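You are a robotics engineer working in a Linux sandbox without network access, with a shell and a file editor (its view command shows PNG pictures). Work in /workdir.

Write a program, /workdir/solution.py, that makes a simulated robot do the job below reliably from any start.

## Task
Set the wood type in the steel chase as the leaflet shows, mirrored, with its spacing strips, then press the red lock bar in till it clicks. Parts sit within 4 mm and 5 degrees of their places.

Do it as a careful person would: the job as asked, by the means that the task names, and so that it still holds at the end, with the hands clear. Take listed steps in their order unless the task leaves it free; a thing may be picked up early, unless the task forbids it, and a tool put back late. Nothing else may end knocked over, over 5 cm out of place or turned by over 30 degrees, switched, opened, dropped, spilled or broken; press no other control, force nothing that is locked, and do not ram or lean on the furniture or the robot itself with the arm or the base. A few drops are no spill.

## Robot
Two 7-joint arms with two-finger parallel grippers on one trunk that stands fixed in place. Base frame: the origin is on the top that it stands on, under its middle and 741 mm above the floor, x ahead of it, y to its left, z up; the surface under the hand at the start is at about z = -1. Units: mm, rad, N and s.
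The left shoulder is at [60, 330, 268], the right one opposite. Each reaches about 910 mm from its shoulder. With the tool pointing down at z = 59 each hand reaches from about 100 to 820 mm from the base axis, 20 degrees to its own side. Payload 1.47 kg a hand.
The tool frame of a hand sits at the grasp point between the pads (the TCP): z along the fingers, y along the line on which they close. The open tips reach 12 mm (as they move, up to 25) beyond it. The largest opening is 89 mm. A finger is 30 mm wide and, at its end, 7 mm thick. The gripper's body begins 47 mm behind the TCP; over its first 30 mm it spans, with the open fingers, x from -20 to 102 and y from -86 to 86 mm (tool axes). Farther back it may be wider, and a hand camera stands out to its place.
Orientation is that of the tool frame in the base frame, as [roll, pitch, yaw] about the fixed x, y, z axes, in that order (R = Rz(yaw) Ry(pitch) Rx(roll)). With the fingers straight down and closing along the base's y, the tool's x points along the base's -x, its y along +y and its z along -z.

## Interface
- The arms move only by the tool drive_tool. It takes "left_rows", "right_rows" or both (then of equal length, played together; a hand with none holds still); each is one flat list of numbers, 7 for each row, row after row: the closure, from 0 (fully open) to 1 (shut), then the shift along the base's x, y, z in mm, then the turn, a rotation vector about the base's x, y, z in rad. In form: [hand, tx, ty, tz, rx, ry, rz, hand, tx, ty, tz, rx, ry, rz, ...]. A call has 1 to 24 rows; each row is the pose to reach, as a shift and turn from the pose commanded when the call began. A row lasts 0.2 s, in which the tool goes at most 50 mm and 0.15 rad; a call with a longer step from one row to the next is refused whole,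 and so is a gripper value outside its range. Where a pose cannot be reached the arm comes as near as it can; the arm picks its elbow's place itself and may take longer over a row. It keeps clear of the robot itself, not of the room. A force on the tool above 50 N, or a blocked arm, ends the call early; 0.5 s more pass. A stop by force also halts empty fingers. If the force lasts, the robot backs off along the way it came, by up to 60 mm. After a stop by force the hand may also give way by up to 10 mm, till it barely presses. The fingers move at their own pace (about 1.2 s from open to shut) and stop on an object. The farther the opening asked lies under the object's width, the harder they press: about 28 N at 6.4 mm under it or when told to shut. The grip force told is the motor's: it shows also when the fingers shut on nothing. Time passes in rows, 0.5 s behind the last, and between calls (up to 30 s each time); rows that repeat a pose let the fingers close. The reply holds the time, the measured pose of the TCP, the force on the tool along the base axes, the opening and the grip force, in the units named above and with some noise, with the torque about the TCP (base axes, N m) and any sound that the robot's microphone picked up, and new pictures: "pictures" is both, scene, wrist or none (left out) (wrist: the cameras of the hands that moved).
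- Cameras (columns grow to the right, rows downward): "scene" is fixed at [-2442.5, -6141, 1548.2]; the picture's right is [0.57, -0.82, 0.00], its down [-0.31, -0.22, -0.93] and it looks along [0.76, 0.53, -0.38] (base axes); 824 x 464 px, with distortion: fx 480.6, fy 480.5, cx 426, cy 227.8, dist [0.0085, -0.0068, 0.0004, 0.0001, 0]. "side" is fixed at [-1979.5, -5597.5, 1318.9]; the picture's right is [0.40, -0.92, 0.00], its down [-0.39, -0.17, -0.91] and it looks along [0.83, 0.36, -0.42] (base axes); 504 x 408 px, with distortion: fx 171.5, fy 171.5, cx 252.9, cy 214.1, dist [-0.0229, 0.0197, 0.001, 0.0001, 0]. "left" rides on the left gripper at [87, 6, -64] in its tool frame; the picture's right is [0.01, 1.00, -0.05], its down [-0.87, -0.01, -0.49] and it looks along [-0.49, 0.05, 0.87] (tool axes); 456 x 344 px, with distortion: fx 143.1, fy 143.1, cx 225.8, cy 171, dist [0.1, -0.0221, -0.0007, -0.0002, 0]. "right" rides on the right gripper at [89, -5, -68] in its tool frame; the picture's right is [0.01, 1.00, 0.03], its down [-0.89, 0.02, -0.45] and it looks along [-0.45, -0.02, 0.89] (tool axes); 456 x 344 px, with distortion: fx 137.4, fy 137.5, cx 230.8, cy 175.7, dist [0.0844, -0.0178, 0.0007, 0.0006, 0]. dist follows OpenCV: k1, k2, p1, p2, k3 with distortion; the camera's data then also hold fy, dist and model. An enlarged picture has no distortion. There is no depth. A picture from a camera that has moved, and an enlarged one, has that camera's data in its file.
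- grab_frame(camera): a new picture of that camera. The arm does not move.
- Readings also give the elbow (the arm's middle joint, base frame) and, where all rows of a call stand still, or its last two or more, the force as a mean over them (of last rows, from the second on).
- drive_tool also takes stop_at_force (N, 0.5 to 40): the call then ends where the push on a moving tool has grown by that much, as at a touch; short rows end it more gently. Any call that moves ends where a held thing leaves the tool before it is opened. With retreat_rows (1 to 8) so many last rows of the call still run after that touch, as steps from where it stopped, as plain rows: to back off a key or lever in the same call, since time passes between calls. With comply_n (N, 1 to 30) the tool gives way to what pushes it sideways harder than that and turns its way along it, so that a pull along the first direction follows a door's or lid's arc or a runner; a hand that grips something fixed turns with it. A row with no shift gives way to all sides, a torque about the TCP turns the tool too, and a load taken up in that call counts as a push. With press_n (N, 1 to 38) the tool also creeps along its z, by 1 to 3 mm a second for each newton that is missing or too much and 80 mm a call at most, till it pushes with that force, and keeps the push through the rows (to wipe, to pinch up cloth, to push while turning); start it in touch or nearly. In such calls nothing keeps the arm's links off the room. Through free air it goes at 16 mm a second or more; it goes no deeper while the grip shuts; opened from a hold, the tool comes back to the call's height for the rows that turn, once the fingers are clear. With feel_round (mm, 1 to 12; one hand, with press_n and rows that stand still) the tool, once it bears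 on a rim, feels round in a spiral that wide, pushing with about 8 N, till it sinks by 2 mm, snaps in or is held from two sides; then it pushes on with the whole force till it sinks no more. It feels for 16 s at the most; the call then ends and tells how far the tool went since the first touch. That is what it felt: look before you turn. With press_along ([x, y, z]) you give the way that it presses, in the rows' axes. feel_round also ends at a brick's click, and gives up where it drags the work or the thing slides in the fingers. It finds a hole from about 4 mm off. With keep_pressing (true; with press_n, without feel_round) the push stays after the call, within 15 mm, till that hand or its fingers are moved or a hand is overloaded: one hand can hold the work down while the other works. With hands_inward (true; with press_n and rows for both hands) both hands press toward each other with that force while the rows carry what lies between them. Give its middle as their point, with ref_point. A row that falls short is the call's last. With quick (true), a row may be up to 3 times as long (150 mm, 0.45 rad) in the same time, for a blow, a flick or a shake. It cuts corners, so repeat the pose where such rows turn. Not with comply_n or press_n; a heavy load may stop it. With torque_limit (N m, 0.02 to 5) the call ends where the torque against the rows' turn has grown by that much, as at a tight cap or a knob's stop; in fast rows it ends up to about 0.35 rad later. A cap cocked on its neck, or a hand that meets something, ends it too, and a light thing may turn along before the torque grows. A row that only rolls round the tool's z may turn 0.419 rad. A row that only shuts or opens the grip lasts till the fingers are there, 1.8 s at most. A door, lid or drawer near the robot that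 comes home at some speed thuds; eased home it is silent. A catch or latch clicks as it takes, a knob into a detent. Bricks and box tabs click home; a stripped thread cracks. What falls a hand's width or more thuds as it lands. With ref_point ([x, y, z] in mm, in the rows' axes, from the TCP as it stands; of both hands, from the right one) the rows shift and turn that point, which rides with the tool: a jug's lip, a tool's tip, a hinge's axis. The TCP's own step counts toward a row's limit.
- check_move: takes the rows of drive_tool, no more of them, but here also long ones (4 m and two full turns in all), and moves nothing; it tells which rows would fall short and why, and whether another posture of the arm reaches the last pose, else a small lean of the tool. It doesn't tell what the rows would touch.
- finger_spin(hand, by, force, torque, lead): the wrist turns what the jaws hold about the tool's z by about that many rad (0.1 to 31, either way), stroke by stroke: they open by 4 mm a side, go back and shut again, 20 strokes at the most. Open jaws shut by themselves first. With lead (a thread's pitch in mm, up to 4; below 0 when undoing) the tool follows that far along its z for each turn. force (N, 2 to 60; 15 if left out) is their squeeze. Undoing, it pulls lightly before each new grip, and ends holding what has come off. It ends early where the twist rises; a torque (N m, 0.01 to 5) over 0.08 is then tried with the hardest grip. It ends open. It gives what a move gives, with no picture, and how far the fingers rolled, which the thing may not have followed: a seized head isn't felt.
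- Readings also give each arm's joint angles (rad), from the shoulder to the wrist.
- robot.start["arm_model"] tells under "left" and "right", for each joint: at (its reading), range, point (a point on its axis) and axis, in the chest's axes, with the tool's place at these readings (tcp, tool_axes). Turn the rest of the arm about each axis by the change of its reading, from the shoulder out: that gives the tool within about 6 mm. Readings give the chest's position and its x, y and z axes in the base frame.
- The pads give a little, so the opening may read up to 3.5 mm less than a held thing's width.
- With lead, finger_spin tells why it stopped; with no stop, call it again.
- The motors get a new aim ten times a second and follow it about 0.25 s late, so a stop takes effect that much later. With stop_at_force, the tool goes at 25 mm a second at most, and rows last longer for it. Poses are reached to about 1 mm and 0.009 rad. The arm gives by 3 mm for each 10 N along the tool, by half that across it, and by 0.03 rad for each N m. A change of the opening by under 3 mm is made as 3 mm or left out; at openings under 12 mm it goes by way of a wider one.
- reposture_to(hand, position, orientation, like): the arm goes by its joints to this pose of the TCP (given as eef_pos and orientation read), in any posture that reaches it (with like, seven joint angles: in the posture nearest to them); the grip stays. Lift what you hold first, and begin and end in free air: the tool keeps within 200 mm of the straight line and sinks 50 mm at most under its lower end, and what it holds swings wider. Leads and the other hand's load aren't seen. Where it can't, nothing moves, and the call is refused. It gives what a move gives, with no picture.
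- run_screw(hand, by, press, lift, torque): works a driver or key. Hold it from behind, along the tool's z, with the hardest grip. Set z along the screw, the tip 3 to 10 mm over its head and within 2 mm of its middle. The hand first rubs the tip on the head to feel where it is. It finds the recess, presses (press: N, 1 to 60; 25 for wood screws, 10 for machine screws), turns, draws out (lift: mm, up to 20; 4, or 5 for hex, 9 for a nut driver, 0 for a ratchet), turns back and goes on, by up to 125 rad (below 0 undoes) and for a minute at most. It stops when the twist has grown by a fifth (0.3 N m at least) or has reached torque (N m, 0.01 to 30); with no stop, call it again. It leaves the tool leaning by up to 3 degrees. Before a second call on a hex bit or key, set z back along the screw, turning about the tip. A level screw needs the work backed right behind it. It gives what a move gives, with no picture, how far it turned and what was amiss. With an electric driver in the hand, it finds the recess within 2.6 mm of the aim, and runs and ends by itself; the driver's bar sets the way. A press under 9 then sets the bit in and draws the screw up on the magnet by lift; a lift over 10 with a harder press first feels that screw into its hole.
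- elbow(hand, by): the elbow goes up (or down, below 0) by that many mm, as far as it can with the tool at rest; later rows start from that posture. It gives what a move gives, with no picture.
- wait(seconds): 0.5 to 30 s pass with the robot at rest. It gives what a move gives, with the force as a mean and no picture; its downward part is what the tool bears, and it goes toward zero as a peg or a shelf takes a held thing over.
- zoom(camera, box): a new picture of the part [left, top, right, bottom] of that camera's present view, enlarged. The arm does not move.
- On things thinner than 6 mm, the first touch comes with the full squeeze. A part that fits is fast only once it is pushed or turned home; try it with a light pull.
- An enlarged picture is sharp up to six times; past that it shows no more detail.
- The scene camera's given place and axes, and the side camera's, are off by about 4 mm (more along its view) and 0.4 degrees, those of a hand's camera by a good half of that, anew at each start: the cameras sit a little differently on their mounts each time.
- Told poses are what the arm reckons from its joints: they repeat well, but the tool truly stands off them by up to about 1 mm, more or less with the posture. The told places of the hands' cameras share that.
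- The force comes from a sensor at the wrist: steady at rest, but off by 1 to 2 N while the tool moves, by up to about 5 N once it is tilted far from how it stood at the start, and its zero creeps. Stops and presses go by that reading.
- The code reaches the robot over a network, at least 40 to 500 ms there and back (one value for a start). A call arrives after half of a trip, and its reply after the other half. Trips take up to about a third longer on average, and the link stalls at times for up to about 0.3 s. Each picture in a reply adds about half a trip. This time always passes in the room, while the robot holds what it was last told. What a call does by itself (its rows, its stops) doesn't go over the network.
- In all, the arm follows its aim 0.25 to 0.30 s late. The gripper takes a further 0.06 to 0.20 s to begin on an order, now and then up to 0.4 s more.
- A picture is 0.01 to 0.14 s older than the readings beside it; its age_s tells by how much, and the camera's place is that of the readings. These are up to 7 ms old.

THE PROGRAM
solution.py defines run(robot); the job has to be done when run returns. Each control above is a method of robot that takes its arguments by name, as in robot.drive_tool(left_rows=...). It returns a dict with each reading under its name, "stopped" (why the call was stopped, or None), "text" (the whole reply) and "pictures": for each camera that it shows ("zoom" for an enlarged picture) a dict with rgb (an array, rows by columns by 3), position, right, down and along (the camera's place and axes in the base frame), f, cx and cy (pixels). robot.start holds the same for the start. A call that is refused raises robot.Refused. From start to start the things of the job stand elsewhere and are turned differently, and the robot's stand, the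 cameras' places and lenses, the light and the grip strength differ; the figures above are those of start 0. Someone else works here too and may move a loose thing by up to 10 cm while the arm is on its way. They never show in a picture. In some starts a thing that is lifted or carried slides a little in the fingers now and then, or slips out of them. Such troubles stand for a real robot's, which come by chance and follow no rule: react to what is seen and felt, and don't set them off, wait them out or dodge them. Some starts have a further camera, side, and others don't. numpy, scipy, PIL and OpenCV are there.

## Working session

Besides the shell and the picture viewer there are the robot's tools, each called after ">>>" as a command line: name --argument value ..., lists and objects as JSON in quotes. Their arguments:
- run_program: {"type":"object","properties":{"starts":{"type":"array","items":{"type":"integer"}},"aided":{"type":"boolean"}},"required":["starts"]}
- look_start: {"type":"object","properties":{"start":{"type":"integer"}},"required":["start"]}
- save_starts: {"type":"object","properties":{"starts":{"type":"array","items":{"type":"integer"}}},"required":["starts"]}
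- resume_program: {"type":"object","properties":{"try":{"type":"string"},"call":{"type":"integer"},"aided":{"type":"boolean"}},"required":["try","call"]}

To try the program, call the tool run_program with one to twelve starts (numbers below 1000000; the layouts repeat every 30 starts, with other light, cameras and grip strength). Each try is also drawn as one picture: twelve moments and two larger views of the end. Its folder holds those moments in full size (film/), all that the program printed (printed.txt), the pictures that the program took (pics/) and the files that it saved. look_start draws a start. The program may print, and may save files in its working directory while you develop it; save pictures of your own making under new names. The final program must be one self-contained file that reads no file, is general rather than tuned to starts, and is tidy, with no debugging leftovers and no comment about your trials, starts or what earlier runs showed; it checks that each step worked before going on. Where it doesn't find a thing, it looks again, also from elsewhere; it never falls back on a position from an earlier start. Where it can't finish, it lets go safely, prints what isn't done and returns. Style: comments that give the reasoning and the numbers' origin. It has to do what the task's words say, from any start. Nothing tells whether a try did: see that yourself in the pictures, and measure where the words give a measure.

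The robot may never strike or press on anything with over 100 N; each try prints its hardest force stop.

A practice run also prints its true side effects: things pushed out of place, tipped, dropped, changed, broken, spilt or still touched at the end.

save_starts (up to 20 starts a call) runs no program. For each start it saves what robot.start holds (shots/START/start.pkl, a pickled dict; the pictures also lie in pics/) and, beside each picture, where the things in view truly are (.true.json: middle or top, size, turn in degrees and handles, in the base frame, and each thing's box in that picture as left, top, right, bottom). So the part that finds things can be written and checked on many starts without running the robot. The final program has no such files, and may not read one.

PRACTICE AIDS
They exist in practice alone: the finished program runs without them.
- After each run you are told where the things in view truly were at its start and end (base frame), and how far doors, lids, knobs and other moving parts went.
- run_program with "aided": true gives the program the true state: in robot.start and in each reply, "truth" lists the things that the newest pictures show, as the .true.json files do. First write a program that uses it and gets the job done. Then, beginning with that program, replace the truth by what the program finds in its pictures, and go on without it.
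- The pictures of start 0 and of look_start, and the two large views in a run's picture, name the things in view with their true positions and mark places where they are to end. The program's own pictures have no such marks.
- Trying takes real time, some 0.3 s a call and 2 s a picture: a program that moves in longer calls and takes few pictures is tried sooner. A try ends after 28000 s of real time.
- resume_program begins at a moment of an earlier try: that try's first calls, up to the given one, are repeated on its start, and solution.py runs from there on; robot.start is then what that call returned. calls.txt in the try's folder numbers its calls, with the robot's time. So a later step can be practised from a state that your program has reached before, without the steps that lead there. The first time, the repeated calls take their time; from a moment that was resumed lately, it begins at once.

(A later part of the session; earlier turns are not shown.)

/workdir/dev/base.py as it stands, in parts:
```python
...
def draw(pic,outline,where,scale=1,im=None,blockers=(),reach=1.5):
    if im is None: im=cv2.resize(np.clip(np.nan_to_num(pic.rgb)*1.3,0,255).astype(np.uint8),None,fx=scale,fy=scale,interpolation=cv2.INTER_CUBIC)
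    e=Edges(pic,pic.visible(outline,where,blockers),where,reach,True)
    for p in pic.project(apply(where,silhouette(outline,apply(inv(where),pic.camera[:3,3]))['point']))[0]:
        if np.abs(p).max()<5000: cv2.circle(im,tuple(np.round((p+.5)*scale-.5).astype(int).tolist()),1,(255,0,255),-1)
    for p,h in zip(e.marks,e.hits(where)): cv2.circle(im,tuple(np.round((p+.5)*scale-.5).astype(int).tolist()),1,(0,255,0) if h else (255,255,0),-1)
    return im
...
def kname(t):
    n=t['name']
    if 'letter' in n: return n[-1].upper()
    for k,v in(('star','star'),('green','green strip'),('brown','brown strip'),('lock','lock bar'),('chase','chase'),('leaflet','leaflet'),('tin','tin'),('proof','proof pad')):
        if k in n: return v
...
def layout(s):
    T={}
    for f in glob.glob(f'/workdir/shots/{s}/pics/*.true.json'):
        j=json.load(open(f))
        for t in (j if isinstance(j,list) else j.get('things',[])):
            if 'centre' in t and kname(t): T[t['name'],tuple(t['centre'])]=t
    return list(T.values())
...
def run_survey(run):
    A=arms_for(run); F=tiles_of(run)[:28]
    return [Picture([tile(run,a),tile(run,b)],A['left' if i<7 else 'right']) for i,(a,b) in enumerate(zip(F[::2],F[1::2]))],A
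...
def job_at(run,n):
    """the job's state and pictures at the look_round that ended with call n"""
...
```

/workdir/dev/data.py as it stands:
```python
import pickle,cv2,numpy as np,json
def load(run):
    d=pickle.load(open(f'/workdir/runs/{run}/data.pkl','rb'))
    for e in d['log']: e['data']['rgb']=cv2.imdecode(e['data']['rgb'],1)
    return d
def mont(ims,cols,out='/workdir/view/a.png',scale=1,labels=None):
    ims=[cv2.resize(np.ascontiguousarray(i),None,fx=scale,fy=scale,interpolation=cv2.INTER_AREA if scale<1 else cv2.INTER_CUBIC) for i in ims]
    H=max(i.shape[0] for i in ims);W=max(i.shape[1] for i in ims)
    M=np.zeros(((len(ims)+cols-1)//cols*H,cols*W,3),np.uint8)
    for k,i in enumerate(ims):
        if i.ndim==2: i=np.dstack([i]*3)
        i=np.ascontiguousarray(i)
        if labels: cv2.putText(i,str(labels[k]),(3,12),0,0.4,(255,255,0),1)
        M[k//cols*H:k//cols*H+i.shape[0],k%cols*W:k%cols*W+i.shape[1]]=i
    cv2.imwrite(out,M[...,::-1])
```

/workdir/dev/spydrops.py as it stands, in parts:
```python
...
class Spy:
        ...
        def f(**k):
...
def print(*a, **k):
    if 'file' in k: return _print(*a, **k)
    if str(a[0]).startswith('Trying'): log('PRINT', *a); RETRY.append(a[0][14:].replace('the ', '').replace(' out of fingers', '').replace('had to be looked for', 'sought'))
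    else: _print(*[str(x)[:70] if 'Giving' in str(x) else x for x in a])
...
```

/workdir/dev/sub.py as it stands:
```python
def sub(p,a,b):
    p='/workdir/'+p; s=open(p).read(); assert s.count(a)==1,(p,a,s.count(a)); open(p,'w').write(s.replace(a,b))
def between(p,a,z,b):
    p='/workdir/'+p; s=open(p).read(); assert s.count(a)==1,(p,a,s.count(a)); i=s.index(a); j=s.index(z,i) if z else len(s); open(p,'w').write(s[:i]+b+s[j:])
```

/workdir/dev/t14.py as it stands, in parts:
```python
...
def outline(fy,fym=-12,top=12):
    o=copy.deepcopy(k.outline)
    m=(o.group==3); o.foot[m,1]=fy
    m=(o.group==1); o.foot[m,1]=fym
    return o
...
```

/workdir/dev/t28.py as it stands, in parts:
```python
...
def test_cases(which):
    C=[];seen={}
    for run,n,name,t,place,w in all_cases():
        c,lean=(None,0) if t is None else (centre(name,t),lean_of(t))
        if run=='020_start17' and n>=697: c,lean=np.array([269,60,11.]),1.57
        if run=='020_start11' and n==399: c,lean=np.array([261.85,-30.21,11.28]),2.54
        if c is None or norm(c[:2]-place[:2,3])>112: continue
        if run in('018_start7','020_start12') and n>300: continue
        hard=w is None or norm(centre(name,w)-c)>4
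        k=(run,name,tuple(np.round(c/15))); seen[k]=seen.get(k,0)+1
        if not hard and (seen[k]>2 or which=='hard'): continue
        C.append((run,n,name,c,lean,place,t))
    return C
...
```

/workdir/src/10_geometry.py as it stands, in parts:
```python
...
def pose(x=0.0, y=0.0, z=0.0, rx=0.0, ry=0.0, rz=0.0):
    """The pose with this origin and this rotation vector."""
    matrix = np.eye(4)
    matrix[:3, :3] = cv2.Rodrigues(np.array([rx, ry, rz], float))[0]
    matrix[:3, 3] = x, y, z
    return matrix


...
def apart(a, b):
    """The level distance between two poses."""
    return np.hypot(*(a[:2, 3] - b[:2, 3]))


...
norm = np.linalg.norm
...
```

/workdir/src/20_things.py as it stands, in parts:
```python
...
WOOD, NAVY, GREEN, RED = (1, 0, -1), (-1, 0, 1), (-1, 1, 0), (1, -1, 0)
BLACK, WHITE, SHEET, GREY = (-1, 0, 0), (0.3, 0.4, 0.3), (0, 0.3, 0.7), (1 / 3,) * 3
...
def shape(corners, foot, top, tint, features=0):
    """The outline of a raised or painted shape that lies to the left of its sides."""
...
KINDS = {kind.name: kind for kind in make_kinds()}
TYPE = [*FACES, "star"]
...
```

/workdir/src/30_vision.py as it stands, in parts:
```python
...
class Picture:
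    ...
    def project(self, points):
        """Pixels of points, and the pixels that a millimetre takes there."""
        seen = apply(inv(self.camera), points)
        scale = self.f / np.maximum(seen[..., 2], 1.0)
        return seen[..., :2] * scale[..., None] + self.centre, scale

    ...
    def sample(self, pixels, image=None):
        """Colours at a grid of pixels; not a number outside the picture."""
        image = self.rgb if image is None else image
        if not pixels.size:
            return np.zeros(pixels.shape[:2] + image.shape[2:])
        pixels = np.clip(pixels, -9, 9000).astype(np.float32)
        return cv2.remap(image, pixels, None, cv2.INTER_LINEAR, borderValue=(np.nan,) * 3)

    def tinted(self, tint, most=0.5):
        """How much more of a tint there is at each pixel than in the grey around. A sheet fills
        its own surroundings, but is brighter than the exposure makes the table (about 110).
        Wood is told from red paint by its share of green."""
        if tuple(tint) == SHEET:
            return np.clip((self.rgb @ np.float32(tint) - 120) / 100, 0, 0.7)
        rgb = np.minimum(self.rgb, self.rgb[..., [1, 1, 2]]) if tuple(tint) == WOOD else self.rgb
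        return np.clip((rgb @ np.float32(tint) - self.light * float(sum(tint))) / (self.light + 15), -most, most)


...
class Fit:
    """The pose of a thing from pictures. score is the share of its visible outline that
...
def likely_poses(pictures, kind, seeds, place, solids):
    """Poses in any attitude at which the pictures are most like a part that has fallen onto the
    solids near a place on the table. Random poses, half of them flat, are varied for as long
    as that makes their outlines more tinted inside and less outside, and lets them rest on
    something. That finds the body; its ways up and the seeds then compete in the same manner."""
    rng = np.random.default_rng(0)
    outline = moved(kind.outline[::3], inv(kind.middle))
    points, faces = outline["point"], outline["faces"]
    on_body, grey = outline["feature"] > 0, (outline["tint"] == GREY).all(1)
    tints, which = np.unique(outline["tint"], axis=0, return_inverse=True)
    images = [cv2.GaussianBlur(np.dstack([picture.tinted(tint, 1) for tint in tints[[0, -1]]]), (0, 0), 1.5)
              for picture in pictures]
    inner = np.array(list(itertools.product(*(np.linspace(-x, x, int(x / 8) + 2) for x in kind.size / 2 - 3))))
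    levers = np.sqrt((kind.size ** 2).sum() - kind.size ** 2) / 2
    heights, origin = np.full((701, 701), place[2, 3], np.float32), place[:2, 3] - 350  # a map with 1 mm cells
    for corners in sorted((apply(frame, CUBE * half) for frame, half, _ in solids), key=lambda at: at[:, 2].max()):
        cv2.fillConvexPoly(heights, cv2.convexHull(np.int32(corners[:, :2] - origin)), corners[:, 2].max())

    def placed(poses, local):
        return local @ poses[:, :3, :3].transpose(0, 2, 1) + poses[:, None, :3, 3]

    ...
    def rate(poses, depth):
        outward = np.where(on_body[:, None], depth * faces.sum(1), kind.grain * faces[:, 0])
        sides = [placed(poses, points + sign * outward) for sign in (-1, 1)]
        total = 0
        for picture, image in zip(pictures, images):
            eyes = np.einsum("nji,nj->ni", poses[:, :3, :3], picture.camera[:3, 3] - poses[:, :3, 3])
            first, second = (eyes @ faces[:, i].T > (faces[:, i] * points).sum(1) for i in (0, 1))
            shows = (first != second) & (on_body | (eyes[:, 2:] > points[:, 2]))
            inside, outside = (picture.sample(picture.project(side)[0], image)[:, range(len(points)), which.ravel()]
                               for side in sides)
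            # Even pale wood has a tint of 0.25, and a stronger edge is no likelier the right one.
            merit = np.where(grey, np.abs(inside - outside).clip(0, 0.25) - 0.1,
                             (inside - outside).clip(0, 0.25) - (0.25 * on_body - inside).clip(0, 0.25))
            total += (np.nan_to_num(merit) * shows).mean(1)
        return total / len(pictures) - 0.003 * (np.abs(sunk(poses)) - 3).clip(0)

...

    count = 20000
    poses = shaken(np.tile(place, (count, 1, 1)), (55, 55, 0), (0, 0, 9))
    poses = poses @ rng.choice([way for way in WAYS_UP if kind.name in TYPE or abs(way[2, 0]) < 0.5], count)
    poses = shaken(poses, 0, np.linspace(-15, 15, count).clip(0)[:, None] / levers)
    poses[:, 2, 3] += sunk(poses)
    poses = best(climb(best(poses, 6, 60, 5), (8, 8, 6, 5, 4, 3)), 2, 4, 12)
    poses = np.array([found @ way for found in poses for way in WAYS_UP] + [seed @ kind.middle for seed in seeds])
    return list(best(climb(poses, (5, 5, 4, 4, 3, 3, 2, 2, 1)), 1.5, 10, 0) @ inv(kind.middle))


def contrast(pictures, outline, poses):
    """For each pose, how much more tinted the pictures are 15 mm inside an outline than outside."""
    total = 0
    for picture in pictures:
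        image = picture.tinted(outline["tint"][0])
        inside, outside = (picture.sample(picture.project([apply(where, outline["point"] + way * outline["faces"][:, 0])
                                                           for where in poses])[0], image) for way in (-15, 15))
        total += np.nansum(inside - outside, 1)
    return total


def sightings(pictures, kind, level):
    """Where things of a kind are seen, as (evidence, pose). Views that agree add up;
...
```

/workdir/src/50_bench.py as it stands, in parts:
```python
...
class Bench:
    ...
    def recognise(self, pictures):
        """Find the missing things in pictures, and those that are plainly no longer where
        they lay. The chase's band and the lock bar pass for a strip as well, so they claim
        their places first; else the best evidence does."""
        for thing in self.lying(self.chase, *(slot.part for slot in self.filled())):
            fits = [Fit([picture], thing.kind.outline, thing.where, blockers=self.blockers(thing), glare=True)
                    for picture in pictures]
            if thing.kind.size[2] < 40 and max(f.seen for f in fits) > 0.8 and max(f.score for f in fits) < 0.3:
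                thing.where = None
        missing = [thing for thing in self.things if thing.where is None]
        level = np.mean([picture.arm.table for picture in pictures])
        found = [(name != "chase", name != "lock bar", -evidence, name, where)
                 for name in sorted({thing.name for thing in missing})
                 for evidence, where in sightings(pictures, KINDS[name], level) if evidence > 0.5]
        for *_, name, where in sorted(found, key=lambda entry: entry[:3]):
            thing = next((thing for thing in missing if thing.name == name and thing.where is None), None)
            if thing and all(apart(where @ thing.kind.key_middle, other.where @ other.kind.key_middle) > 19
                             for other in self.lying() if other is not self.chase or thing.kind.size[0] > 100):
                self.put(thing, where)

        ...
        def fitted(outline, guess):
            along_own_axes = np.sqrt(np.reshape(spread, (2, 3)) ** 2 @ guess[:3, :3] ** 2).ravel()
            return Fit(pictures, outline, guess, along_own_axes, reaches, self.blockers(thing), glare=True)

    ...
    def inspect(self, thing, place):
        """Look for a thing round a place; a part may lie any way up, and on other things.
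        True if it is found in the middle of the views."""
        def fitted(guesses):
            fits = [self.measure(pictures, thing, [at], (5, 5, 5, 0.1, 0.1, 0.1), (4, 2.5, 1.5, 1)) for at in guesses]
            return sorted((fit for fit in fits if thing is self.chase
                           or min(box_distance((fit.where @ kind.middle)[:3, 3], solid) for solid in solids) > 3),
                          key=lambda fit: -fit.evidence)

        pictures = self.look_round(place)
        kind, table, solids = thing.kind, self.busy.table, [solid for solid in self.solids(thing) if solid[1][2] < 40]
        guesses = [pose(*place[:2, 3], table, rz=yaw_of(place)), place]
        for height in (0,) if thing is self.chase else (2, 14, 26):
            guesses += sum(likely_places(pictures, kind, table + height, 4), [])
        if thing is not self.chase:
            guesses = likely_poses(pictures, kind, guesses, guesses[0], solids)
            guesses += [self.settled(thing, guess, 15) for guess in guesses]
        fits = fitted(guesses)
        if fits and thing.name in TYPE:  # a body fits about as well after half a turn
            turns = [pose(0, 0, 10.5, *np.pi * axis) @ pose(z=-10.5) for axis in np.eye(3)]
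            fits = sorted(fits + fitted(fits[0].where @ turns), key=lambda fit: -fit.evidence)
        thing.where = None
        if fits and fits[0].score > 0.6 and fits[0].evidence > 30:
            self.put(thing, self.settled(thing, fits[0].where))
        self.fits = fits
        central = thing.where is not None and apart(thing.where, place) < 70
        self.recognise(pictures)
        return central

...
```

View /workdir/view/a.png

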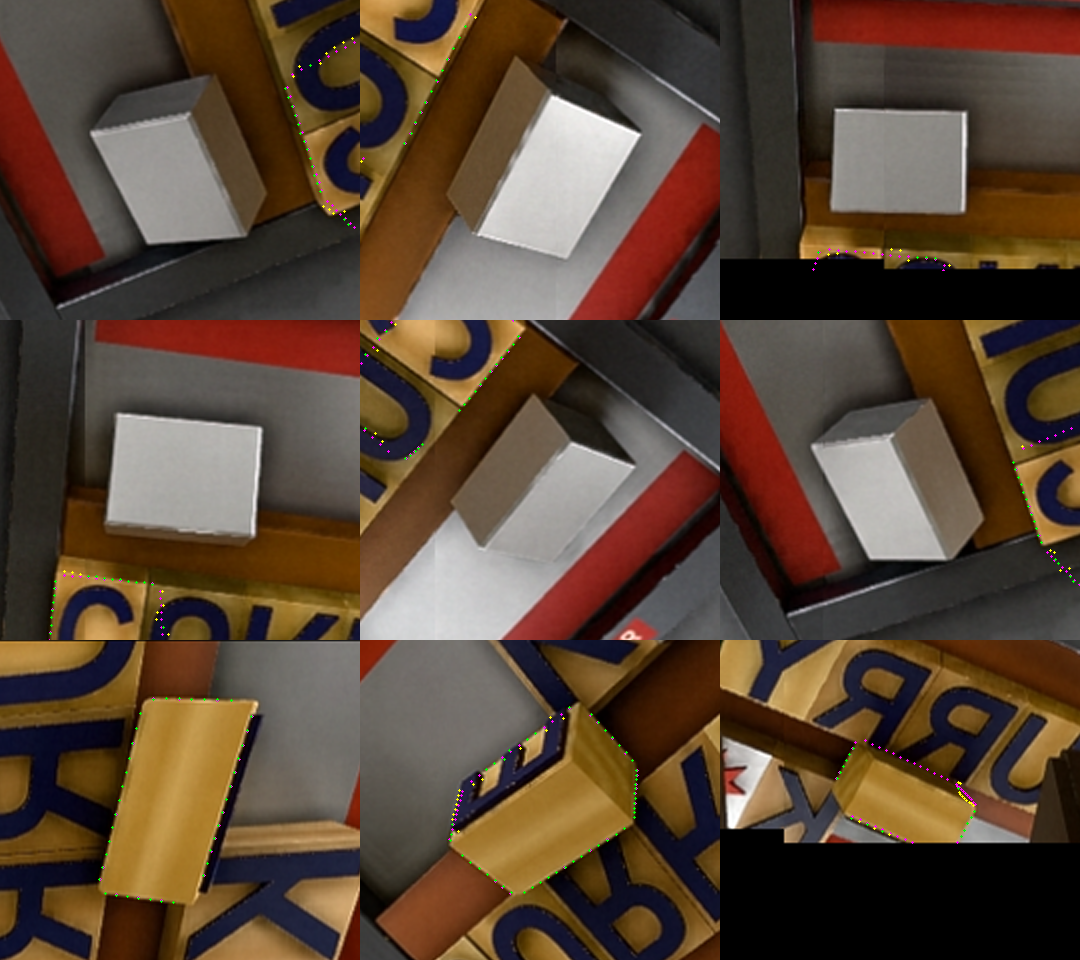

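```bash
cd /workdir/dev && cat > /tmp/e.py <<'EOF'
from sub import *
between('src/30_vision.py','''    on_body, grey = ''','''    inner = ''','''    on_body, grey = outline["feature"] > 0, (outline["tint"] == GREY).all(1)
    tints = outline["tint"][[on_body.argmax(), on_body.argmin()]]
    images = [cv2.GaussianBlur(np.dstack([picture.tinted(tint, 1) for tint in (*tints, WOOD)]), (0, 0), 1.5)
              for picture in pictures]
''')
between('src/30_vision.py','''            inside, outside = (picture.sample(picture.project(side)[0], image)[:, range''','''            total += (np.nan''','''            samples = np.array([picture.sample(picture.project(side)[0], image) for side in sides])
            inside, outside = np.where(on_body, samples[..., 0], samples[..., 1])
            # Even pale wood has a tint of 0.25, and a stronger edge is no likelier the right one.
            # Metal has no tint, but it is plainly neither wood nor a navy face.
            step = np.where(grey, np.abs(inside - outside), inside - outside)
            flaw = np.where(grey, np.abs(samples[0, ..., 2]) - P, 0.25 * on_body - inside)
            merit = step.clip(0, 0.25) - flaw.clip(0, 0.25)
''')
sub('src/30_vision.py','def contrast(','import os; P=float(os.environ.get("P",0))\ndef contrast(')
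sub('dev/t28.py',"        k=(run,name","        hard|=name=='star'\n        if which=='star' and name!='star': continue\n        k=(run,name")
EOF
PYTHONPATH=. python /tmp/e.py; for p in 0 0.1 -0.05; do P=$p ./par t28.py star -v; done
```

```text
ok   018_start2 323 star off 27 lean 0.00 got 0.01 err 0.5 score 0.99 ev 384 2.2s
ok   018_start8 372 star off 32 lean 0.00 got 0.02 err 0.2 score 0.98 ev 370 2.0s
ok   019_start14 337 star off 2 lean 0.00 got 0.01 err 0.9 score 0.98 ev 369 2.3s
ok   020_start10 429 star off 2 lean 0.00 got 0.01 err 1.1 score 0.89 ev 306 2.0s
MISS 020_start11 399 star off 55 lean 2.54 got 1.74 err 8.3 score 0.58 ev 28 2.2s
MISS 020_start11 411 star off 5 lean 2.54 got 1.75 err 8.5 score 0.54 ev 12 2.0s
2 of 3 2.0s each
2 of 3 2.2s each
ok   018_start2 323 star off 27 lean 0.00 got 0.01 err 0.5 score 0.99 ev 384 2.3s
ok   018_start8 372 star off 32 lean 0.00 got 0.01 err 0.1 score 0.95 ev 340 2.4s
ok   019_start14 337 star off 2 lean 0.00 got 0.01 err 0.9 score 0.98 ev 369 2.3s
ok   020_start10 429 star off 2 lean 0.00 got 0.00 err 1.0 score 0.96 ev 348 2.3s
WRONG 020_start11 399 star off 55 lean 2.54 got 1.74 err 8.4 score 0.67 ev 56 2.1s
MISS 020_start11 411 star off 5 lean 2.54 got 1.69 err 36.3 score 0.46 ev -11 2.1s
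2 of 3 2.2s each
2 of 3 2.3s each
ok   018_start2 323 star off 27 lean 0.00 got 0.01 err 0.5 score 0.99 ev 384 2.1s
ok   018_start8 372 star off 32 lean 0.00 got 0.01 err 0.1 score 0.95 ev 340 2.1s
ok   019_start14 337 star off 2 lean 0.00 got 0.01 err 0.9 score 0.98 ev 370 2.1s
ok   020_start10 429 star off 2 lean 0.00 got 0.01 err 1.1 score 0.89 ev 306 2.1s
MISS 020_start11 399 star off 55 lean 2.54 got 1.41 err 6.6 score 0.59 ev 24 2.0s
MISS 020_start11 411 star off 5 lean 2.54 got 1.78 err 9.6 score 0.47 ev -8 2.1s
2 of 3 2.1s each
2 of 3 2.1s each
```

```bash
cd /workdir/dev && cat > /tmp/e.py <<'EOF'
from sub import *
sub('src/30_vision.py','np.abs(samples[0, ..., 2]) - P, ','P[2] + (P[1] * (np.abs(samples[0, ..., 2]) - P[0])).clip(0), ')
sub('src/30_vision.py','P=float(os.environ.get("P",0))','P=eval(os.environ.get("P","0,1,0"))')
EOF
PYTHONPATH=. python /tmp/e.py; for p in 0.3,2,0 0.3,2,.1 0.25,1,.05 .2,1,.1; do echo $p; P=$p ./par t28.py star -v | grep start11; done
```

```text
0.3,2,0
MISS 020_start11 399 star off 55 lean 2.54 got 2.12 err 66.0 score 0.30 ev -75 2.2s
MISS 020_start11 411 star off 5 lean 2.54 got 2.09 err 39.1 score 0.54 ev 11 2.3s
0.3,2,.1
MISS 020_start11 399 star off 55 lean 2.54 got 1.93 err 62.5 score 0.40 ev -32 2.1s
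MISS 020_start11 411 star off 5 lean 2.54 got 1.45 err 38.2 score 0.46 ev -14 2.1s
0.25,1,.05
ok   020_start11 411 star off 5 lean 2.54 got 2.54 err 0.1 score 0.94 ev 158 2.0s
WRONG 020_start11 399 star off 55 lean 2.54 got 1.74 err 8.3 score 0.63 ev 44 2.0s
.2,1,.1
MISS 020_start11 399 star off 55 lean 2.54 got 1.93 err 62.5 score 0.40 ev -32 2.0s
MISS 020_start11 411 star off 5 lean 2.54 got 1.45 err 38.2 score 0.46 ev -14 2.0s
```

```bash
cd /workdir/dev && cat > /tmp/e.py <<'EOF'
from sub import *
sub('src/30_vision.py','1.5, 10, 0) @','1.5, 20, 0.7) @')
EOF
PYTHONPATH=. python /tmp/e.py; for p in 0.25,1,.05 0.15,1,0.03 0.1,1,0 0,1,0; do echo $p; P=$p ./par t28.py star -v | grep start11; done
```

```text
0.25,1,.05
ok   020_start11 411 star off 5 lean 2.54 got 2.54 err 0.1 score 0.94 ev 158 2.3s
MISS 020_start11 399 star off 55 lean 2.54 got 1.41 err 6.6 score 0.59 ev 24 2.5s
0.15,1,0.03
WRONG 020_start11 399 star off 55 lean 2.54 got 1.74 err 8.3 score 0.62 ev 40 2.6s
MISS 020_start11 411 star off 5 lean 2.54 got 1.94 err 42.7 score 0.37 ev -46 2.3s
0.1,1,0
WRONG 020_start11 399 star off 55 lean 2.54 got 1.74 err 8.4 score 0.67 ev 56 2.2s
MISS 020_start11 411 star off 5 lean 2.54 got 1.69 err 36.3 score 0.46 ev -11 2.5s
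0,1,0
ok   020_start11 399 star off 55 lean 2.54 got 2.59 err 0.7 score 0.93 ev 152 2.3s
MISS 020_start11 411 star off 5 lean 2.54 got 1.75 err 8.5 score 0.54 ev 12 2.3s
```

```bash
cd /workdir/dev && cat > /tmp/e.py <<'EOF'
from sub import *
sub('src/30_vision.py','np.where(grey, np.abs(inside - outside), ','np.where(grey, P[3] * np.abs(samples[0] - samples[1]).max(2), ')
EOF
PYTHONPATH=. python /tmp/e.py; for p in 0.25,1,.05,2 0.25,1,.05,1 0.1,1,0,2 0,1,0,2 0.15,1,0.05,1.5; do echo $p; P=$p ./par t28.py star -v | grep start11; done
```

```text
0.25,1,.05,2
MISS 020_start11 399 star off 55 lean 2.54 got 2.09 err 66.2 score 0.29 ev -72 3.1s
MISS 020_start11 411 star off 5 lean 2.54 got 1.87 err 39.5 score 0.60 ev 24 3.1s
0.25,1,.05,1
MISS 020_start11 399 star off 55 lean 2.54 got 1.71 err 41.6 score 0.45 ev -12 3.3s
MISS 020_start11 411 star off 5 lean 2.54 got 1.52 err 39.9 score 0.43 ev -22 3.2s
0.1,1,0,2
MISS 020_start11 399 star off 55 lean 2.54 got 1.79 err 35.5 score 0.46 ev -13 3.4s
MISS 020_start11 411 star off 5 lean 2.54 got 2.09 err 39.1 score 0.53 ev 9 3.5s
0,1,0,2
WRONG 020_start11 399 star off 55 lean 2.54 got 1.74 err 8.3 score 0.65 ev 49 3.1s
MISS 020_start11 411 star off 5 lean 2.54 got 2.02 err 12.9 score 0.52 ev 6 3.3s
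0.15,1,0.05,1.5
MISS 020_start11 399 star off 55 lean 2.54 got 2.35 err 63.8 score 0.32 ev -61 3.7s
MISS 020_start11 411 star off 5 lean 2.54 got 1.52 err 39.8 score 0.44 ev -20 3.7s
```

```bash
cd /workdir/dev && cat > t31.py <<'EOF'
from t28 import *
J,pics,d=job_at('020_start11',411); ims=[]
for p in pics:
    q=p.project(np.array([261.85,-30.21,11.28]))[0].astype(int); x=int(np.clip(q[0]-170,0,p.rgb.shape[1]-340))
    def g(a): return np.dstack([np.clip(np.nan_to_num(a)*120+120,0,255).astype(np.uint8)]*3)[:,x:x+340]
    r=p.rgb
    ims+=[g(p.tinted(GREY,1)),g(np.abs(p.tinted(WOOD,1))),g(r.min(2)/(p.light+15)-.7),g(2*(r.min(2)+5)/(r.max(2)+5)-1)]
mont(ims,4,scale=.8)
EOF
python t31.py
```

```text
(no output)
```

View /workdir/view/a.png

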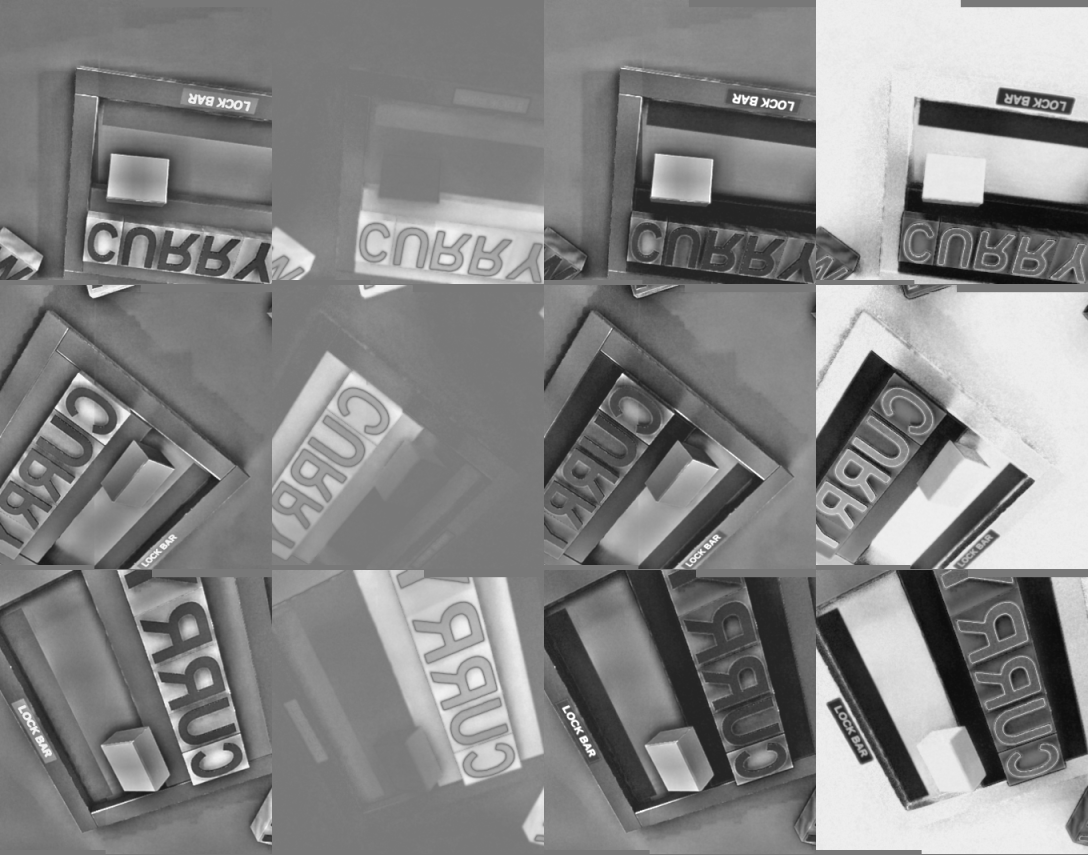

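```bash
cd /workdir/dev && cat > /tmp/e.py <<'EOF'
from sub import *
between('src/30_vision.py','''            # Metal has no tint''','''            total += (np.nan''','''            step = np.where(grey, np.abs(inside - outside), inside - outside)
            merit = step.clip(0, 0.25) - (0.25 * on_body - inside).clip(0, 0.25)
''')
sub('src/30_vision.py','for tint in (*tints, WOOD)]','for tint in tints]')
sub('src/30_vision.py','''        rgb = np.minimum(self.rgb, self''','''        if tuple(tint) == GREY:
            return self.rgb.min(2) / (self.light + 15) - P
        rgb = np.minimum(self.rgb, self''')
EOF
PYTHONPATH=. python /tmp/e.py; for p in 0.3 0.4 0.5; do echo $p; P=$p ./par t28.py star -v | grep -v " of "; done
```

```text
0.3
ok   018_start2 323 star off 27 lean 0.00 got 0.02 err 0.6 score 0.96 ev 356 2.6s
ok   018_start8 372 star off 32 lean 0.00 got 0.02 err 0.2 score 0.97 ev 368 2.6s
ok   019_start14 337 star off 2 lean 0.00 got 0.01 err 0.8 score 0.98 ev 380 2.6s
ok   020_start10 429 star off 2 lean 0.00 got 0.02 err 1.0 score 0.89 ev 306 2.6s
ok   020_start11 411 star off 5 lean 2.54 got 2.53 err 0.1 score 0.94 ev 158 2.4s
MISS 020_start11 399 star off 55 lean 2.54 got 1.41 err 6.6 score 0.56 ev 17 2.3s
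0.4
ok   018_start2 323 star off 27 lean 0.00 got 0.01 err 0.6 score 0.93 ev 340 2.5s
ok   018_start8 372 star off 32 lean 0.00 got 0.00 err 0.1 score 0.97 ev 360 2.5s
ok   019_start14 337 star off 2 lean 0.00 got 0.01 err 0.8 score 0.98 ev 380 2.5s
ok   020_start10 429 star off 2 lean 0.00 got 0.00 err 1.0 score 0.99 ev 374 2.5s
ok   020_start11 399 star off 55 lean 2.54 got 2.64 err 1.4 score 0.66 ev 62 2.3s
MISS 020_start11 411 star off 5 lean 2.54 got 2.39 err 3.1 score 0.53 ev 10 2.3s
0.5
ok   018_start2 323 star off 27 lean 0.00 got 0.01 err 0.6 score 0.97 ev 360 2.5s
ok   018_start8 372 star off 32 lean 0.00 got 0.00 err 0.1 score 0.98 ev 350 2.6s
ok   019_start14 337 star off 2 lean 0.00 got 0.01 err 0.9 score 0.98 ev 374 2.5s
ok   020_start10 429 star off 2 lean 0.00 got 0.00 err 1.0 score 0.93 ev 341 2.4s
ok   020_start11 411 star off 5 lean 2.54 got 2.53 err 0.1 score 0.93 ev 154 2.2s
MISS 020_start11 399 star off 55 lean 2.54 got 1.43 err 2.7 score 0.56 ev 16 2.4s
```

```bash
cd /workdir/dev && cat > /tmp/e.py <<'EOF'
from sub import *
between('src/50_bench.py','''        if fits and thing.name in TYPE:''','''        thing.where = None
        if fits''','''        # A body fits about as well after half a turn, and may cling to the wrong one of two edges.
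        turns = [pose(0, 0, 10.5, *angle * axis) @ pose(z=-10.5) for axis in np.eye(3) for angle in (-0.2, 0.2, np.pi)]
        for _ in range(2 if fits and thing.name in TYPE else 0):
            fits = sorted(fits + fitted(fits[0].where @ turns), key=lambda fit: -fit.evidence)
''')
sub('src/30_vision.py','(self.light + 15) - P','(self.light + 15) - 0.4')
between('src/30_vision.py','import os; P=','def contrast','')
sub('src/30_vision.py','Wood is told from red paint by its share of green."""','Wood is told from red paint by its share of green, and metal from both by its darkest colour."""')
EOF
PYTHONPATH=. python /tmp/e.py;  time H=200 ./par t28.py all -v | awk '{printf "%s\n",$0}' | cut -c1-100 | sort -k1,1 -k14,14n | awk '$1!="ok" || $(NF-3)<0.8 || $(NF-1)<100'; cat t25.py
```

```text
39 of 40 2.6s each
39 of 41 2.7s each
MISS 020_start17 866 E off 109 lean 1.57 got 2.42 err 107.0 score 0.46 ev -14 2.8s
WRONG 020_start17 569 E off 108 lean 1.08 got 2.04 err 2.6 score 0.88 ev 111 2.9s
WRONG 020_start17 560 E off 103 lean 1.08 got 2.13 err 1.4 score 0.99 ev 81 2.9s
ok   020_start11 411 star off 5 lean 2.54 got 2.60 err 1.2 score 0.60 ev 37 2.5s
ok   020_start11 399 star off 55 lean 2.54 got 2.65 err 1.3 score 0.70 ev 70 2.5s
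ok   020_start10 528 E off 23 lean 1.57 got 1.58 err 0.1 score 0.72 ev 142 2.6s
ok   020_start17 754 E off 103 lean 1.57 got 1.56 err 0.9 score 0.75 ev 99 2.7s
ok   020_start17 524 E off 92 lean 1.08 got 1.09 err 0.7 score 0.76 ev 135 2.8s
ok   020_start17 533 E off 72 lean 1.08 got 1.09 err 1.5 score 0.77 ev 177 3.0s
ok   020_start17 885 E off 47 lean 1.57 got 1.58 err 2.6 score 0.79 ev 96 2.8s
from base import *
import os
# map errors after the first survey, for runs
for run in sys.argv[1:]:
    s=int(run.split('start')[1]); pics,A=run_survey(run)
    J=Job(types.SimpleNamespace(start=A['left'].robot.start)); J.busy=J.arms[0]; J.recognise(pics)
    T=layout(s%30 if s%30!=4 else 34); out=[]
    for th in J.things:
        if th.where is None: out.append(f'{th.name}:MISSING'); continue
        L=[t for t in T if kname(t)==th.name]
        ev=max([e for e,w in sightings(pics,th.kind,0) if apart(w,th.where)<5],default=0) if th.name in BYSTANDERS else None
        d=min([norm(th.where[:2,3]-t['centre'][:2]) for t in L],default=-1)
        if ev is not None and th.name not in 'AT' or d>12: out.append(f'{th.name}{th.where[:2,3].round()} {np.degrees(yaw_of(th.where)):.0f} d{d:.0f} ev{ev or 0:.1f}')
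    print(run,*out,sep=' | ')
real	1m58.273s
user	3m44.855s
sys	0m2.349s
```

```bash
cd /workdir/dev && cat > t32.py <<'EOF'
from base import *
k,m=map(int,sys.argv[2].split('/'))
runs=[f.split('/')[-1] for f in sorted(glob.glob('/workdir/runs/0*')) if f.split('/')[-1][:3] in('018','019','020') and 'start' in f and '.' not in f.split('/')[-1]]
for run in runs[k::m]:
    s=int(run.split('start')[1]); pics,A=run_survey(run)
    T=[t for t in layout(s) if kname(t)=='brown strip']; out=[]
    for e,w in sorted(sightings(pics,KINDS['brown strip'],0),key=lambda x:-x[0]):
        if all(apart(w,o)>19 for _,o in out): out.append((e,w))
    print('x',run,len(T),[(round(float(e),1),round(min([norm(w[:2,3]-t['centre'][:2]) for t in T],default=-1))) for e,w in out])
EOF
./par t32.py x
```

```text
x 018_start0 2 [(3.5, 4), (2.9, 2), (0.9, 260), (0.2, 400), (0.0, 586)]
x 018_start1 2 [(4.5, 3), (3.7, 2), (1.5, 698), (0.4, 890)]
x 018_start2 2 [(3.9, 1), (3.4, 2), (0.2, 450), (0.1, 22), (0.1, 806), (0.0, 837)]
x 018_start3 2 [(4.2, 1), (2.9, 4), (0.1, 481)]
x 018_start5 2 [(2.9, 2), (1.8, 2), (1.0, 924), (0.0, 394)]
x 018_start6 2 [(7.5, 5), (2.4, 4), (0.0, 241)]
x 018_start7 2 [(4.1, 5), (3.5, 2), (0.5, 776), (0.4, 721), (0.0, 282)]
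x 018_start8 2 [(3.8, 4), (3.4, 1)]
x 019_start0 2 [(3.7, 4), (2.9, 2), (0.8, 259), (0.3, 400), (0.0, 585), (0.0, 303)]
x 019_start1 2 [(4.7, 3), (3.9, 3), (1.3, 698), (0.2, 892), (0.1, 280)]
x 019_start14 2 [(5.5, 4), (4.5, 2)]
x 019_start20 2 [(4.2, 2), (2.4, 3), (0.7, 195), (0.2, 247)]
x 019_start21 2 [(4.8, 2), (2.3, 4), (0.0, 583), (0.0, 565)]
x 019_start22 2 [(7.3, 5), (4.9, 3), (1.0, 722), (0.1, 704), (0.0, 32)]
x 019_start5 2 [(2.9, 2), (1.9, 2), (1.1, 924), (0.3, 821)]
x 019_start7 2 [(4.1, 4), (3.5, 3), (0.5, 775), (0.3, 39)]
x 020_start10 2 [(3.7, 4), (2.9, 4), (0.1, 399), (0.1, 717), (0.1, 31)]
x 020_start11 2 [(3.7, 4), (1.2, 298), (1.0, 3), (0.0, 42)]
x 020_start12 2 [(3.8, 6), (3.5, 4), (0.2, 150), (0.1, 27), (0.1, 33), (0.0, 857)]
x 020_start13 2 [(3.6, 5), (3.1, 2), (0.0, 331)]
x 020_start15 2 [(6.2, 5), (3.0, 3), (0.2, 744), (0.1, 583), (0.1, 596)]
x 020_start16 2 [(5.8, 4), (4.8, 3), (0.6, 18), (0.2, 576)]
x 020_start17 2 [(4.8, 1), (3.4, 0), (2.1, 561), (0.3, 788), (0.2, 755), (0.1, 850), (0.0, 921)]
x 020_start9 2 [(4.4, 3), (3.0, 4), (1.4, 168), (0.0, 811)]
```

```bash
cd /workdir && for s in 9 10 11 13; do echo == $s; grep -E "DROP |PRINT|inspected" runs/020_start$s/log.txt | grep -v "PRINT.*DROP" | cut -c1-130 | head -40; done
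```

```text
== 9
[215   329] DROP Y table [500.   150.    52.14] [  779.   779. -1427.]
[226   341]   inspected Y True [478.7  104.21  20.14] [-1923. -2485.     0.] lean 3.12 score 0.99 ev 164 seen 0.47 err [35.7  26.2
[336   540] DROP U forme [333.35 164.5   44.41] [   -3.    -4. -1697.]
[346   550]   inspected U True [332.79 164.96  25.18] [   14.    14. -1680.] lean 0.02 score 0.98 ev 232 seen 1.00 err [-0.23 -0.2
[500   822] DROP E forme [370.85  90.91  43.3 ] [   1.   10. 1075.]
[510   832]   inspected E True [401.37 112.22   9.14] [-131. 1567.  131.] lean 1.57 score 0.91 ev 126 seen 0.45 err [0.71 0.13 0.8
[553   911] DROP E onto [ 352.93 -122.2    39.14] [   -0.    -0. -2604.]
[563   920]   inspected E True [ 333.94 -186.9    20.14] [-2749.  1521.    -0.] lean 3.14 score 1.00 ev 158 seen 0.45 err [-0.06  
[599   992] PRINT Trying again: the E lies otherwise than it seemed.
[651  1076] DROP lock bar forme [369.67 162.59  42.69] [  -16.     1. -2650.]
[661  1086]   inspected lock bar True [376.32 159.8   17.14] [ -366.   140. -2568.] lean 0.29 score 0.88 ev 267 seen 1.00 err [ 0.
== 10
[176   327] DROP brown strip table [175.   550.    51.54] [-1100.     0.     0.]
[187   341]   inspected brown strip False [176.4  516.67  -3.46] [ 0.  0. 28.] lean 0.07 score 0.89 ev 170 seen 1.00 err [-0.6  -1
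[196   354]   inspected brown strip True [176.45 516.92  -3.46] [   -0.    -0. -3114.] lean 0.11 score 0.96 ev 214 seen 0.96 err [
[248   465] DROP Y forme [197.76  76.32  42.69] [    2.     3. -2523.]
[258   478]   inspected Y True [205.81  75.44  13.26] [   20.     5. -2503.] lean 0.02 score 0.94 ev 330 seen 1.00 err [-0.34  0.3
[335   634] DROP U forme [341.56 126.24  42.45] [    1.     2. -1196.]
[345   648]   inspected U True [345.13 113.59  18.15] [  210.   348. -1007.] lean 0.39 score 0.94 ev 368 seen 1.00 err [ 0.28 -0.1
[419   796] DROP star forme [235.67  88.51  42.33] [  13.  -14. 3138.]
[429   808]   inspected star True [236.14  90.57   0.52] [  0.   0. -66.] lean 0.08 score 0.82 ev 256 seen 1.00 err [0.14 0.57 0.9
[482   911] DROP E forme [362.13 186.37  42.61] [  3.  -0. 750.]
[492   923]   inspected E True [362.62 182.96  13.  ] [  1.  -7. 814.] lean 0.01 score 0.98 ev 386 seen 1.00 err [-0.45 -0.09  0.5
[517   976] DROP E table [500.   375.    51.54] [-1155.   479.  2115.]
[528   991]   inspected E True [450.03 445.25   8.54] [1715. -780. 1715.] lean 1.59 score 0.85 ev 98 seen 0.45 err [-0.41 -0.41 -0
[599  1146] DROP W table [250.   325.    51.54] [ 392.  946. -718.]
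[610  1161]   inspected W False [217.91 340.61  -3.46] [   0.    0. -143.] lean 0.01 score 0.93 ev 437 seen 1.00 err [-0.09 -0.39 
[619  1176]   inspected W True [217.84 340.26  -3.46] [   0.    0. -144.] lean 0.01 score 0.93 ev 447 seen 1.00 err [-0.16 -0.74  
== 11
[123   196]   inspected green strip True [297.45 102.62  -4.95] [   0.    0. 3028.] lean 0.12 score 0.87 ev 144 seen 0.96 err [0.4
[123   196] PRINT Trying again: the green strip had to be looked for.
[136   218] DROP brown strip forme [210.97 -47.64  36.66] [   1.   -0. -660.]
[146   228]   inspected brown strip True [209.86 -47.29   6.75] [   7.   -4. -639.] lean 3.13 score 0.97 ev 226 seen 1.00 err [-0.
[320   530] DROP brown strip table [475.   425.    45.84] [-1041.  -431.   703.]
[331   544]   inspected brown strip False [491.36 406.87  -9.16] [  0.   0. 893.] lean 0.03 score 0.95 ev 211 seen 0.99 err [ -6.6
[340   553]   inspected brown strip True [491.35 407.21  -9.16] [  0.   0. 891.] lean 3.14 score 0.94 ev 188 seen 0.91 err [ -6.65
[389   642] DROP star forme [214.76  -3.17  36.26] [   1.    1. 2300.]
[399   653]   inspected star True [266.38 -30.38  22.11] [  -90. -2638.   -35.] lean 2.64 score 0.64 ev 52 seen 0.47 err [-1.14  0
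[411   666]    inspected star True [255.32 -29.76  20.73] [2979. -110.  931.] lean 2.54 score 0.93 ev 152 seen 0.47 err [-0.15 -0.
[411   666] PRINT Trying again: the star had to be looked for.
[531   880] DROP E forme [342.61 -67.94  36.27] [  2.   3. 254.]
[541   889]   inspected E False [444.36 -46.2    2.84] [  177. -1564.   177.] lean 1.66 score 0.77 ev 114 seen 0.86 err [ 1.15  0.
[550   902]   inspected E True [443.04 -46.49   2.84] [  173. -1564.   173.] lean 1.58 score 0.98 ev 157 seen 0.46 err [-0.18 -0.0
[564   919]    inspected E True [442.92 -46.36   2.84] [  175. -1564.   175.] lean 1.58 score 0.97 ev 164 seen 0.52 err [-0.3   0.
[564   919] PRINT Trying again: the E had to be looked for.
[625  1025] PRINT Trying again: the left arm fell short of a pose.
[630  1037] PRINT Trying again: the left arm fell short of a pose.
[657  1090] PRINT Trying again: the left arm has no clear way.
[663  1097] PRINT Trying again: the left arm has no clear way.
[666  1097] PRINT Trying again: the left arm has no clear way.
[670  1104] PRINT Trying again: the left arm has no clear way.
[709  1183] DROP lock bar onto [ 321.32 -285.59   32.84] [   0.    0. 1361.]
[719  1192]   inspected lock bar True [ 333.57 -287.51   10.61] [ 107. -261. 1350.] lean 0.26 score 0.87 ev 264 seen 1.00 err [0.2
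== 13
[ 99   160]    inspected green strip True [410.7  388.85  -4.26] [  0.   0. 128.] lean 0.02 score 0.93 ev 176 seen 1.00 err [-0.3 
[ 99   160] PRINT Trying again: the green strip had to be looked for.
[110   182] PRINT Trying again: the green strip caught on something.
[129   210] PRINT Trying again: the green strip caught on something.
[261   424] DROP C forme [339.1  324.71  43.  ] [  -1.   -3. 2280.]
[271   433]   inspected C True [337.48 324.33  19.37] [-606.  301. 2142.] lean 0.55 score 0.88 ev 289 seen 1.00 err [-0.13  1.14  
[283   459] PRINT Trying again: the C caught on something.
[304   491] DROP brown strip forme [344.35 218.39  42.63] [   2.   -1. -155.]
[314   502]   inspected brown strip False NONE lean 0.19 score 0.57 ev 26 seen 0.82 err [-1.37  0.7   9.82] 0.6deg tilt 0
[374   568]   inspected brown strip False [359.8  209.83  23.53] [ -301.  -760. -2732.] lean 0.58 score 0.83 ev 105 seen 0.96 err 
[383   580]   inspected brown strip True [359.   213.23  21.78] [ 18. 294. 220.] lean 2.85 score 0.82 ev 150 seen 1.00 err [0.74 0
[463   713] DROP E onto [330.17  67.74  37.74] [   0.    0. 2844.]
[474   725]   inspected E True [330.05  59.86  19.86] [  10.   -7. 2019.] lean 0.01 score 0.80 ev 236 seen 1.00 err [0.09 0.75 0.3
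[499   773] DROP E onto [365.71  35.57  37.74] [   0.    0. 2304.]
[509   784]   inspected E True [375.74  40.8   -4.26] [   0.    0. 2090.] lean 0.00 score 0.83 ev 249 seen 0.95 err [0.74 0.8  1.1
```

```bash
cd /workdir/dev && sed -e 's/^k,m=/Picture.tinted=lambda self,tint,most=.5: np.clip((self.rgb @ np.float32(tint) - self.light * float(sum(tint))) \/ (self.light + 15), -most, most)\nk,m=/' t32.py > t32b.py; ./par t32b.py x | cut -c1-110; cat > t33.py <<'EOF'
from base import *
ims=[]
for run in ('020_start11','020_start17','020_start9','019_start1','019_start5','018_start0'):
    s=int(run.split('start')[1]); pics,A=run_survey(run); K=KINDS['brown strip']
    T=[t for t in layout(s) if kname(t)=='brown strip']; out=[]
    for e,w in sorted(sightings(pics,K,0),key=lambda x:-x[0]):
        if all(apart(w,o)>19 for _,o in out): out.append((e,w))
    for e,w in out[1 if run=='020_start11' else 2:3]:
        F=[(Fit([p],K.outline,w,(5,5,2,0,0,.1),(14,7,2,1.5)),p) for p in pics]; F.sort(key=lambda f:-f[0].worth-.01*f[0].seen)
        print(run,e,[(round(f.score,2),round(f.weakest,2),round(f.seen,2)) for f,p in F[:4]])
        for f,p in F[:2]:
            im=draw(p,K.outline,f.where); q=p.project(w[:3,3])[0].astype(int)+300; im=np.pad(im,((300,300),(300,300),(0,0))); q=np.clip(q,130,np.array(im.shape[1::-1])-130); ims.append(im[q[1]-110:q[1]+110,q[0]-130:q[0]+130])
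mont(ims,4)
EOF
python t33.py | sed 's/np.float64//g'
```

```text
x 018_start0 2 [(3.5, 4), (2.9, 2), (1.8, 259), (0.5, 256), (0.1, 400), (0.0, 586), (0.0, 31)]
x 018_start1 2 [(4.5, 3), (3.7, 2), (1.5, 698), (0.8, 271)]
x 018_start2 2 [(4.7, 1), (2.9, 2), (0.1, 628)]
x 018_start3 2 [(4.1, 1), (2.9, 4), (1.3, 388), (0.1, 302), (0.1, 473)]
x 018_start5 2 [(2.9, 2), (1.8, 2), (1.7, 939), (0.2, 951), (0.2, 821), (0.1, 908)]
x 018_start6 2 [(7.8, 5), (2.4, 4), (1.0, 664), (0.6, 240), (0.1, 42), (0.0, 241)]
x 018_start7 2 [(4.6, 5), (3.5, 2), (0.6, 353), (0.1, 303)]
x 018_start8 2 [(3.8, 4), (3.4, 1), (1.0, 209), (1.0, 179)]
x 019_start0 2 [(3.2, 4), (2.9, 2), (2.1, 260), (0.3, 256), (0.2, 400), (0.0, 585), (0.0, 33)]
x 019_start1 2 [(4.7, 3), (3.9, 3), (1.3, 698), (0.9, 271)]
x 019_start14 2 [(6.1, 4), (5.5, 2), (3.0, 166), (0.6, 321)]
x 019_start20 2 [(4.2, 2), (2.4, 3), (0.7, 214), (0.6, 195), (0.6, 537), (0.2, 532), (0.2, 249)]
x 019_start21 2 [(4.7, 2), (2.3, 4), (1.0, 132), (0.8, 384), (0.0, 583)]
x 019_start22 2 [(7.3, 5), (4.9, 3), (1.0, 722), (0.2, 299), (0.1, 704), (0.0, 32)]
x 019_start5 2 [(2.9, 2), (1.9, 2), (1.6, 939), (0.3, 821)]
x 019_start7 2 [(4.6, 4), (3.5, 3), (0.4, 353), (0.3, 292), (0.1, 822)]
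x 020_start10 2 [(3.7, 4), (2.3, 4), (0.6, 718), (0.1, 399), (0.1, 31)]
x 020_start11 2 [(4.3, 4), (1.5, 298), (1.0, 3), (0.0, 42)]
x 020_start12 2 [(4.8, 6), (3.5, 4), (1.5, 162), (1.0, 320), (0.1, 27), (0.1, 33)]
x 020_start13 2 [(3.6, 5), (3.1, 2), (0.1, 291)]
x 020_start15 2 [(7.0, 5), (4.8, 4), (0.9, 739), (0.1, 583), (0.1, 596)]
x 020_start16 2 [(5.8, 4), (5.5, 3), (2.0, 683), (0.9, 301), (0.6, 19)]
x 020_start17 2 [(6.3, 1), (3.4, 0), (1.3, 561), (0.3, 788), (0.3, 755), (0.0, 850), (0.0, 921)]
x 020_start9 2 [(3.6, 3), (2.9, 164), (2.9, 4), (0.6, 307), (0.4, 290)]
020_start11 1.1764705882352944 [((0.91), (0.78), (0.8)), ((0.86), (0.79), (0.85)), ((0.67), (0.44), (0.59)), ((0.38), (0.0), (1.0))]
020_start11 1.0353658536585366 [((0.82), (0.5), (0.96)), ((0.75), (0.75), (0.18)), ((0.67), (0.0), (0.52)), ((0.0), (0.0), (0.0))]
020_start17 2.067421602787457 [((0.91), (0.75), (1.0)), ((0.79), (0.39), (1.0)), ((0.78), (0.36), (1.0)), ((0.76), (0.0), (0.93))]
020_start9 1.3528745644599303 [((0.95), (0.92), (0.78)), ((0.87), (0.61), (1.0)), ((0.94), (0.83), (0.78)), ((0.98), (0.92), (0.68))]
019_start1 1.3073170731707318 [((0.91), (0.91), (0.83)), ((0.8), (0.8), (0.23)), ((0.63), (0.0), (0.93)), ((0.56), (0.0), (1.0))]
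019_start5 1.0731707317073171 [((0.91), (0.75), (1.0)), ((0.9), (0.73), (0.77)), ((0.84), (0.71), (0.84)), ((0.61), (0.0), (1.0))]
018_start0 0.8658536585365854 [((0.85), (0.4), (1.0)), ((0.81), (0.4), (0.83)), ((0.35), (0.0), (0.96)), ((0.49), (0.0), (0.93))]
```

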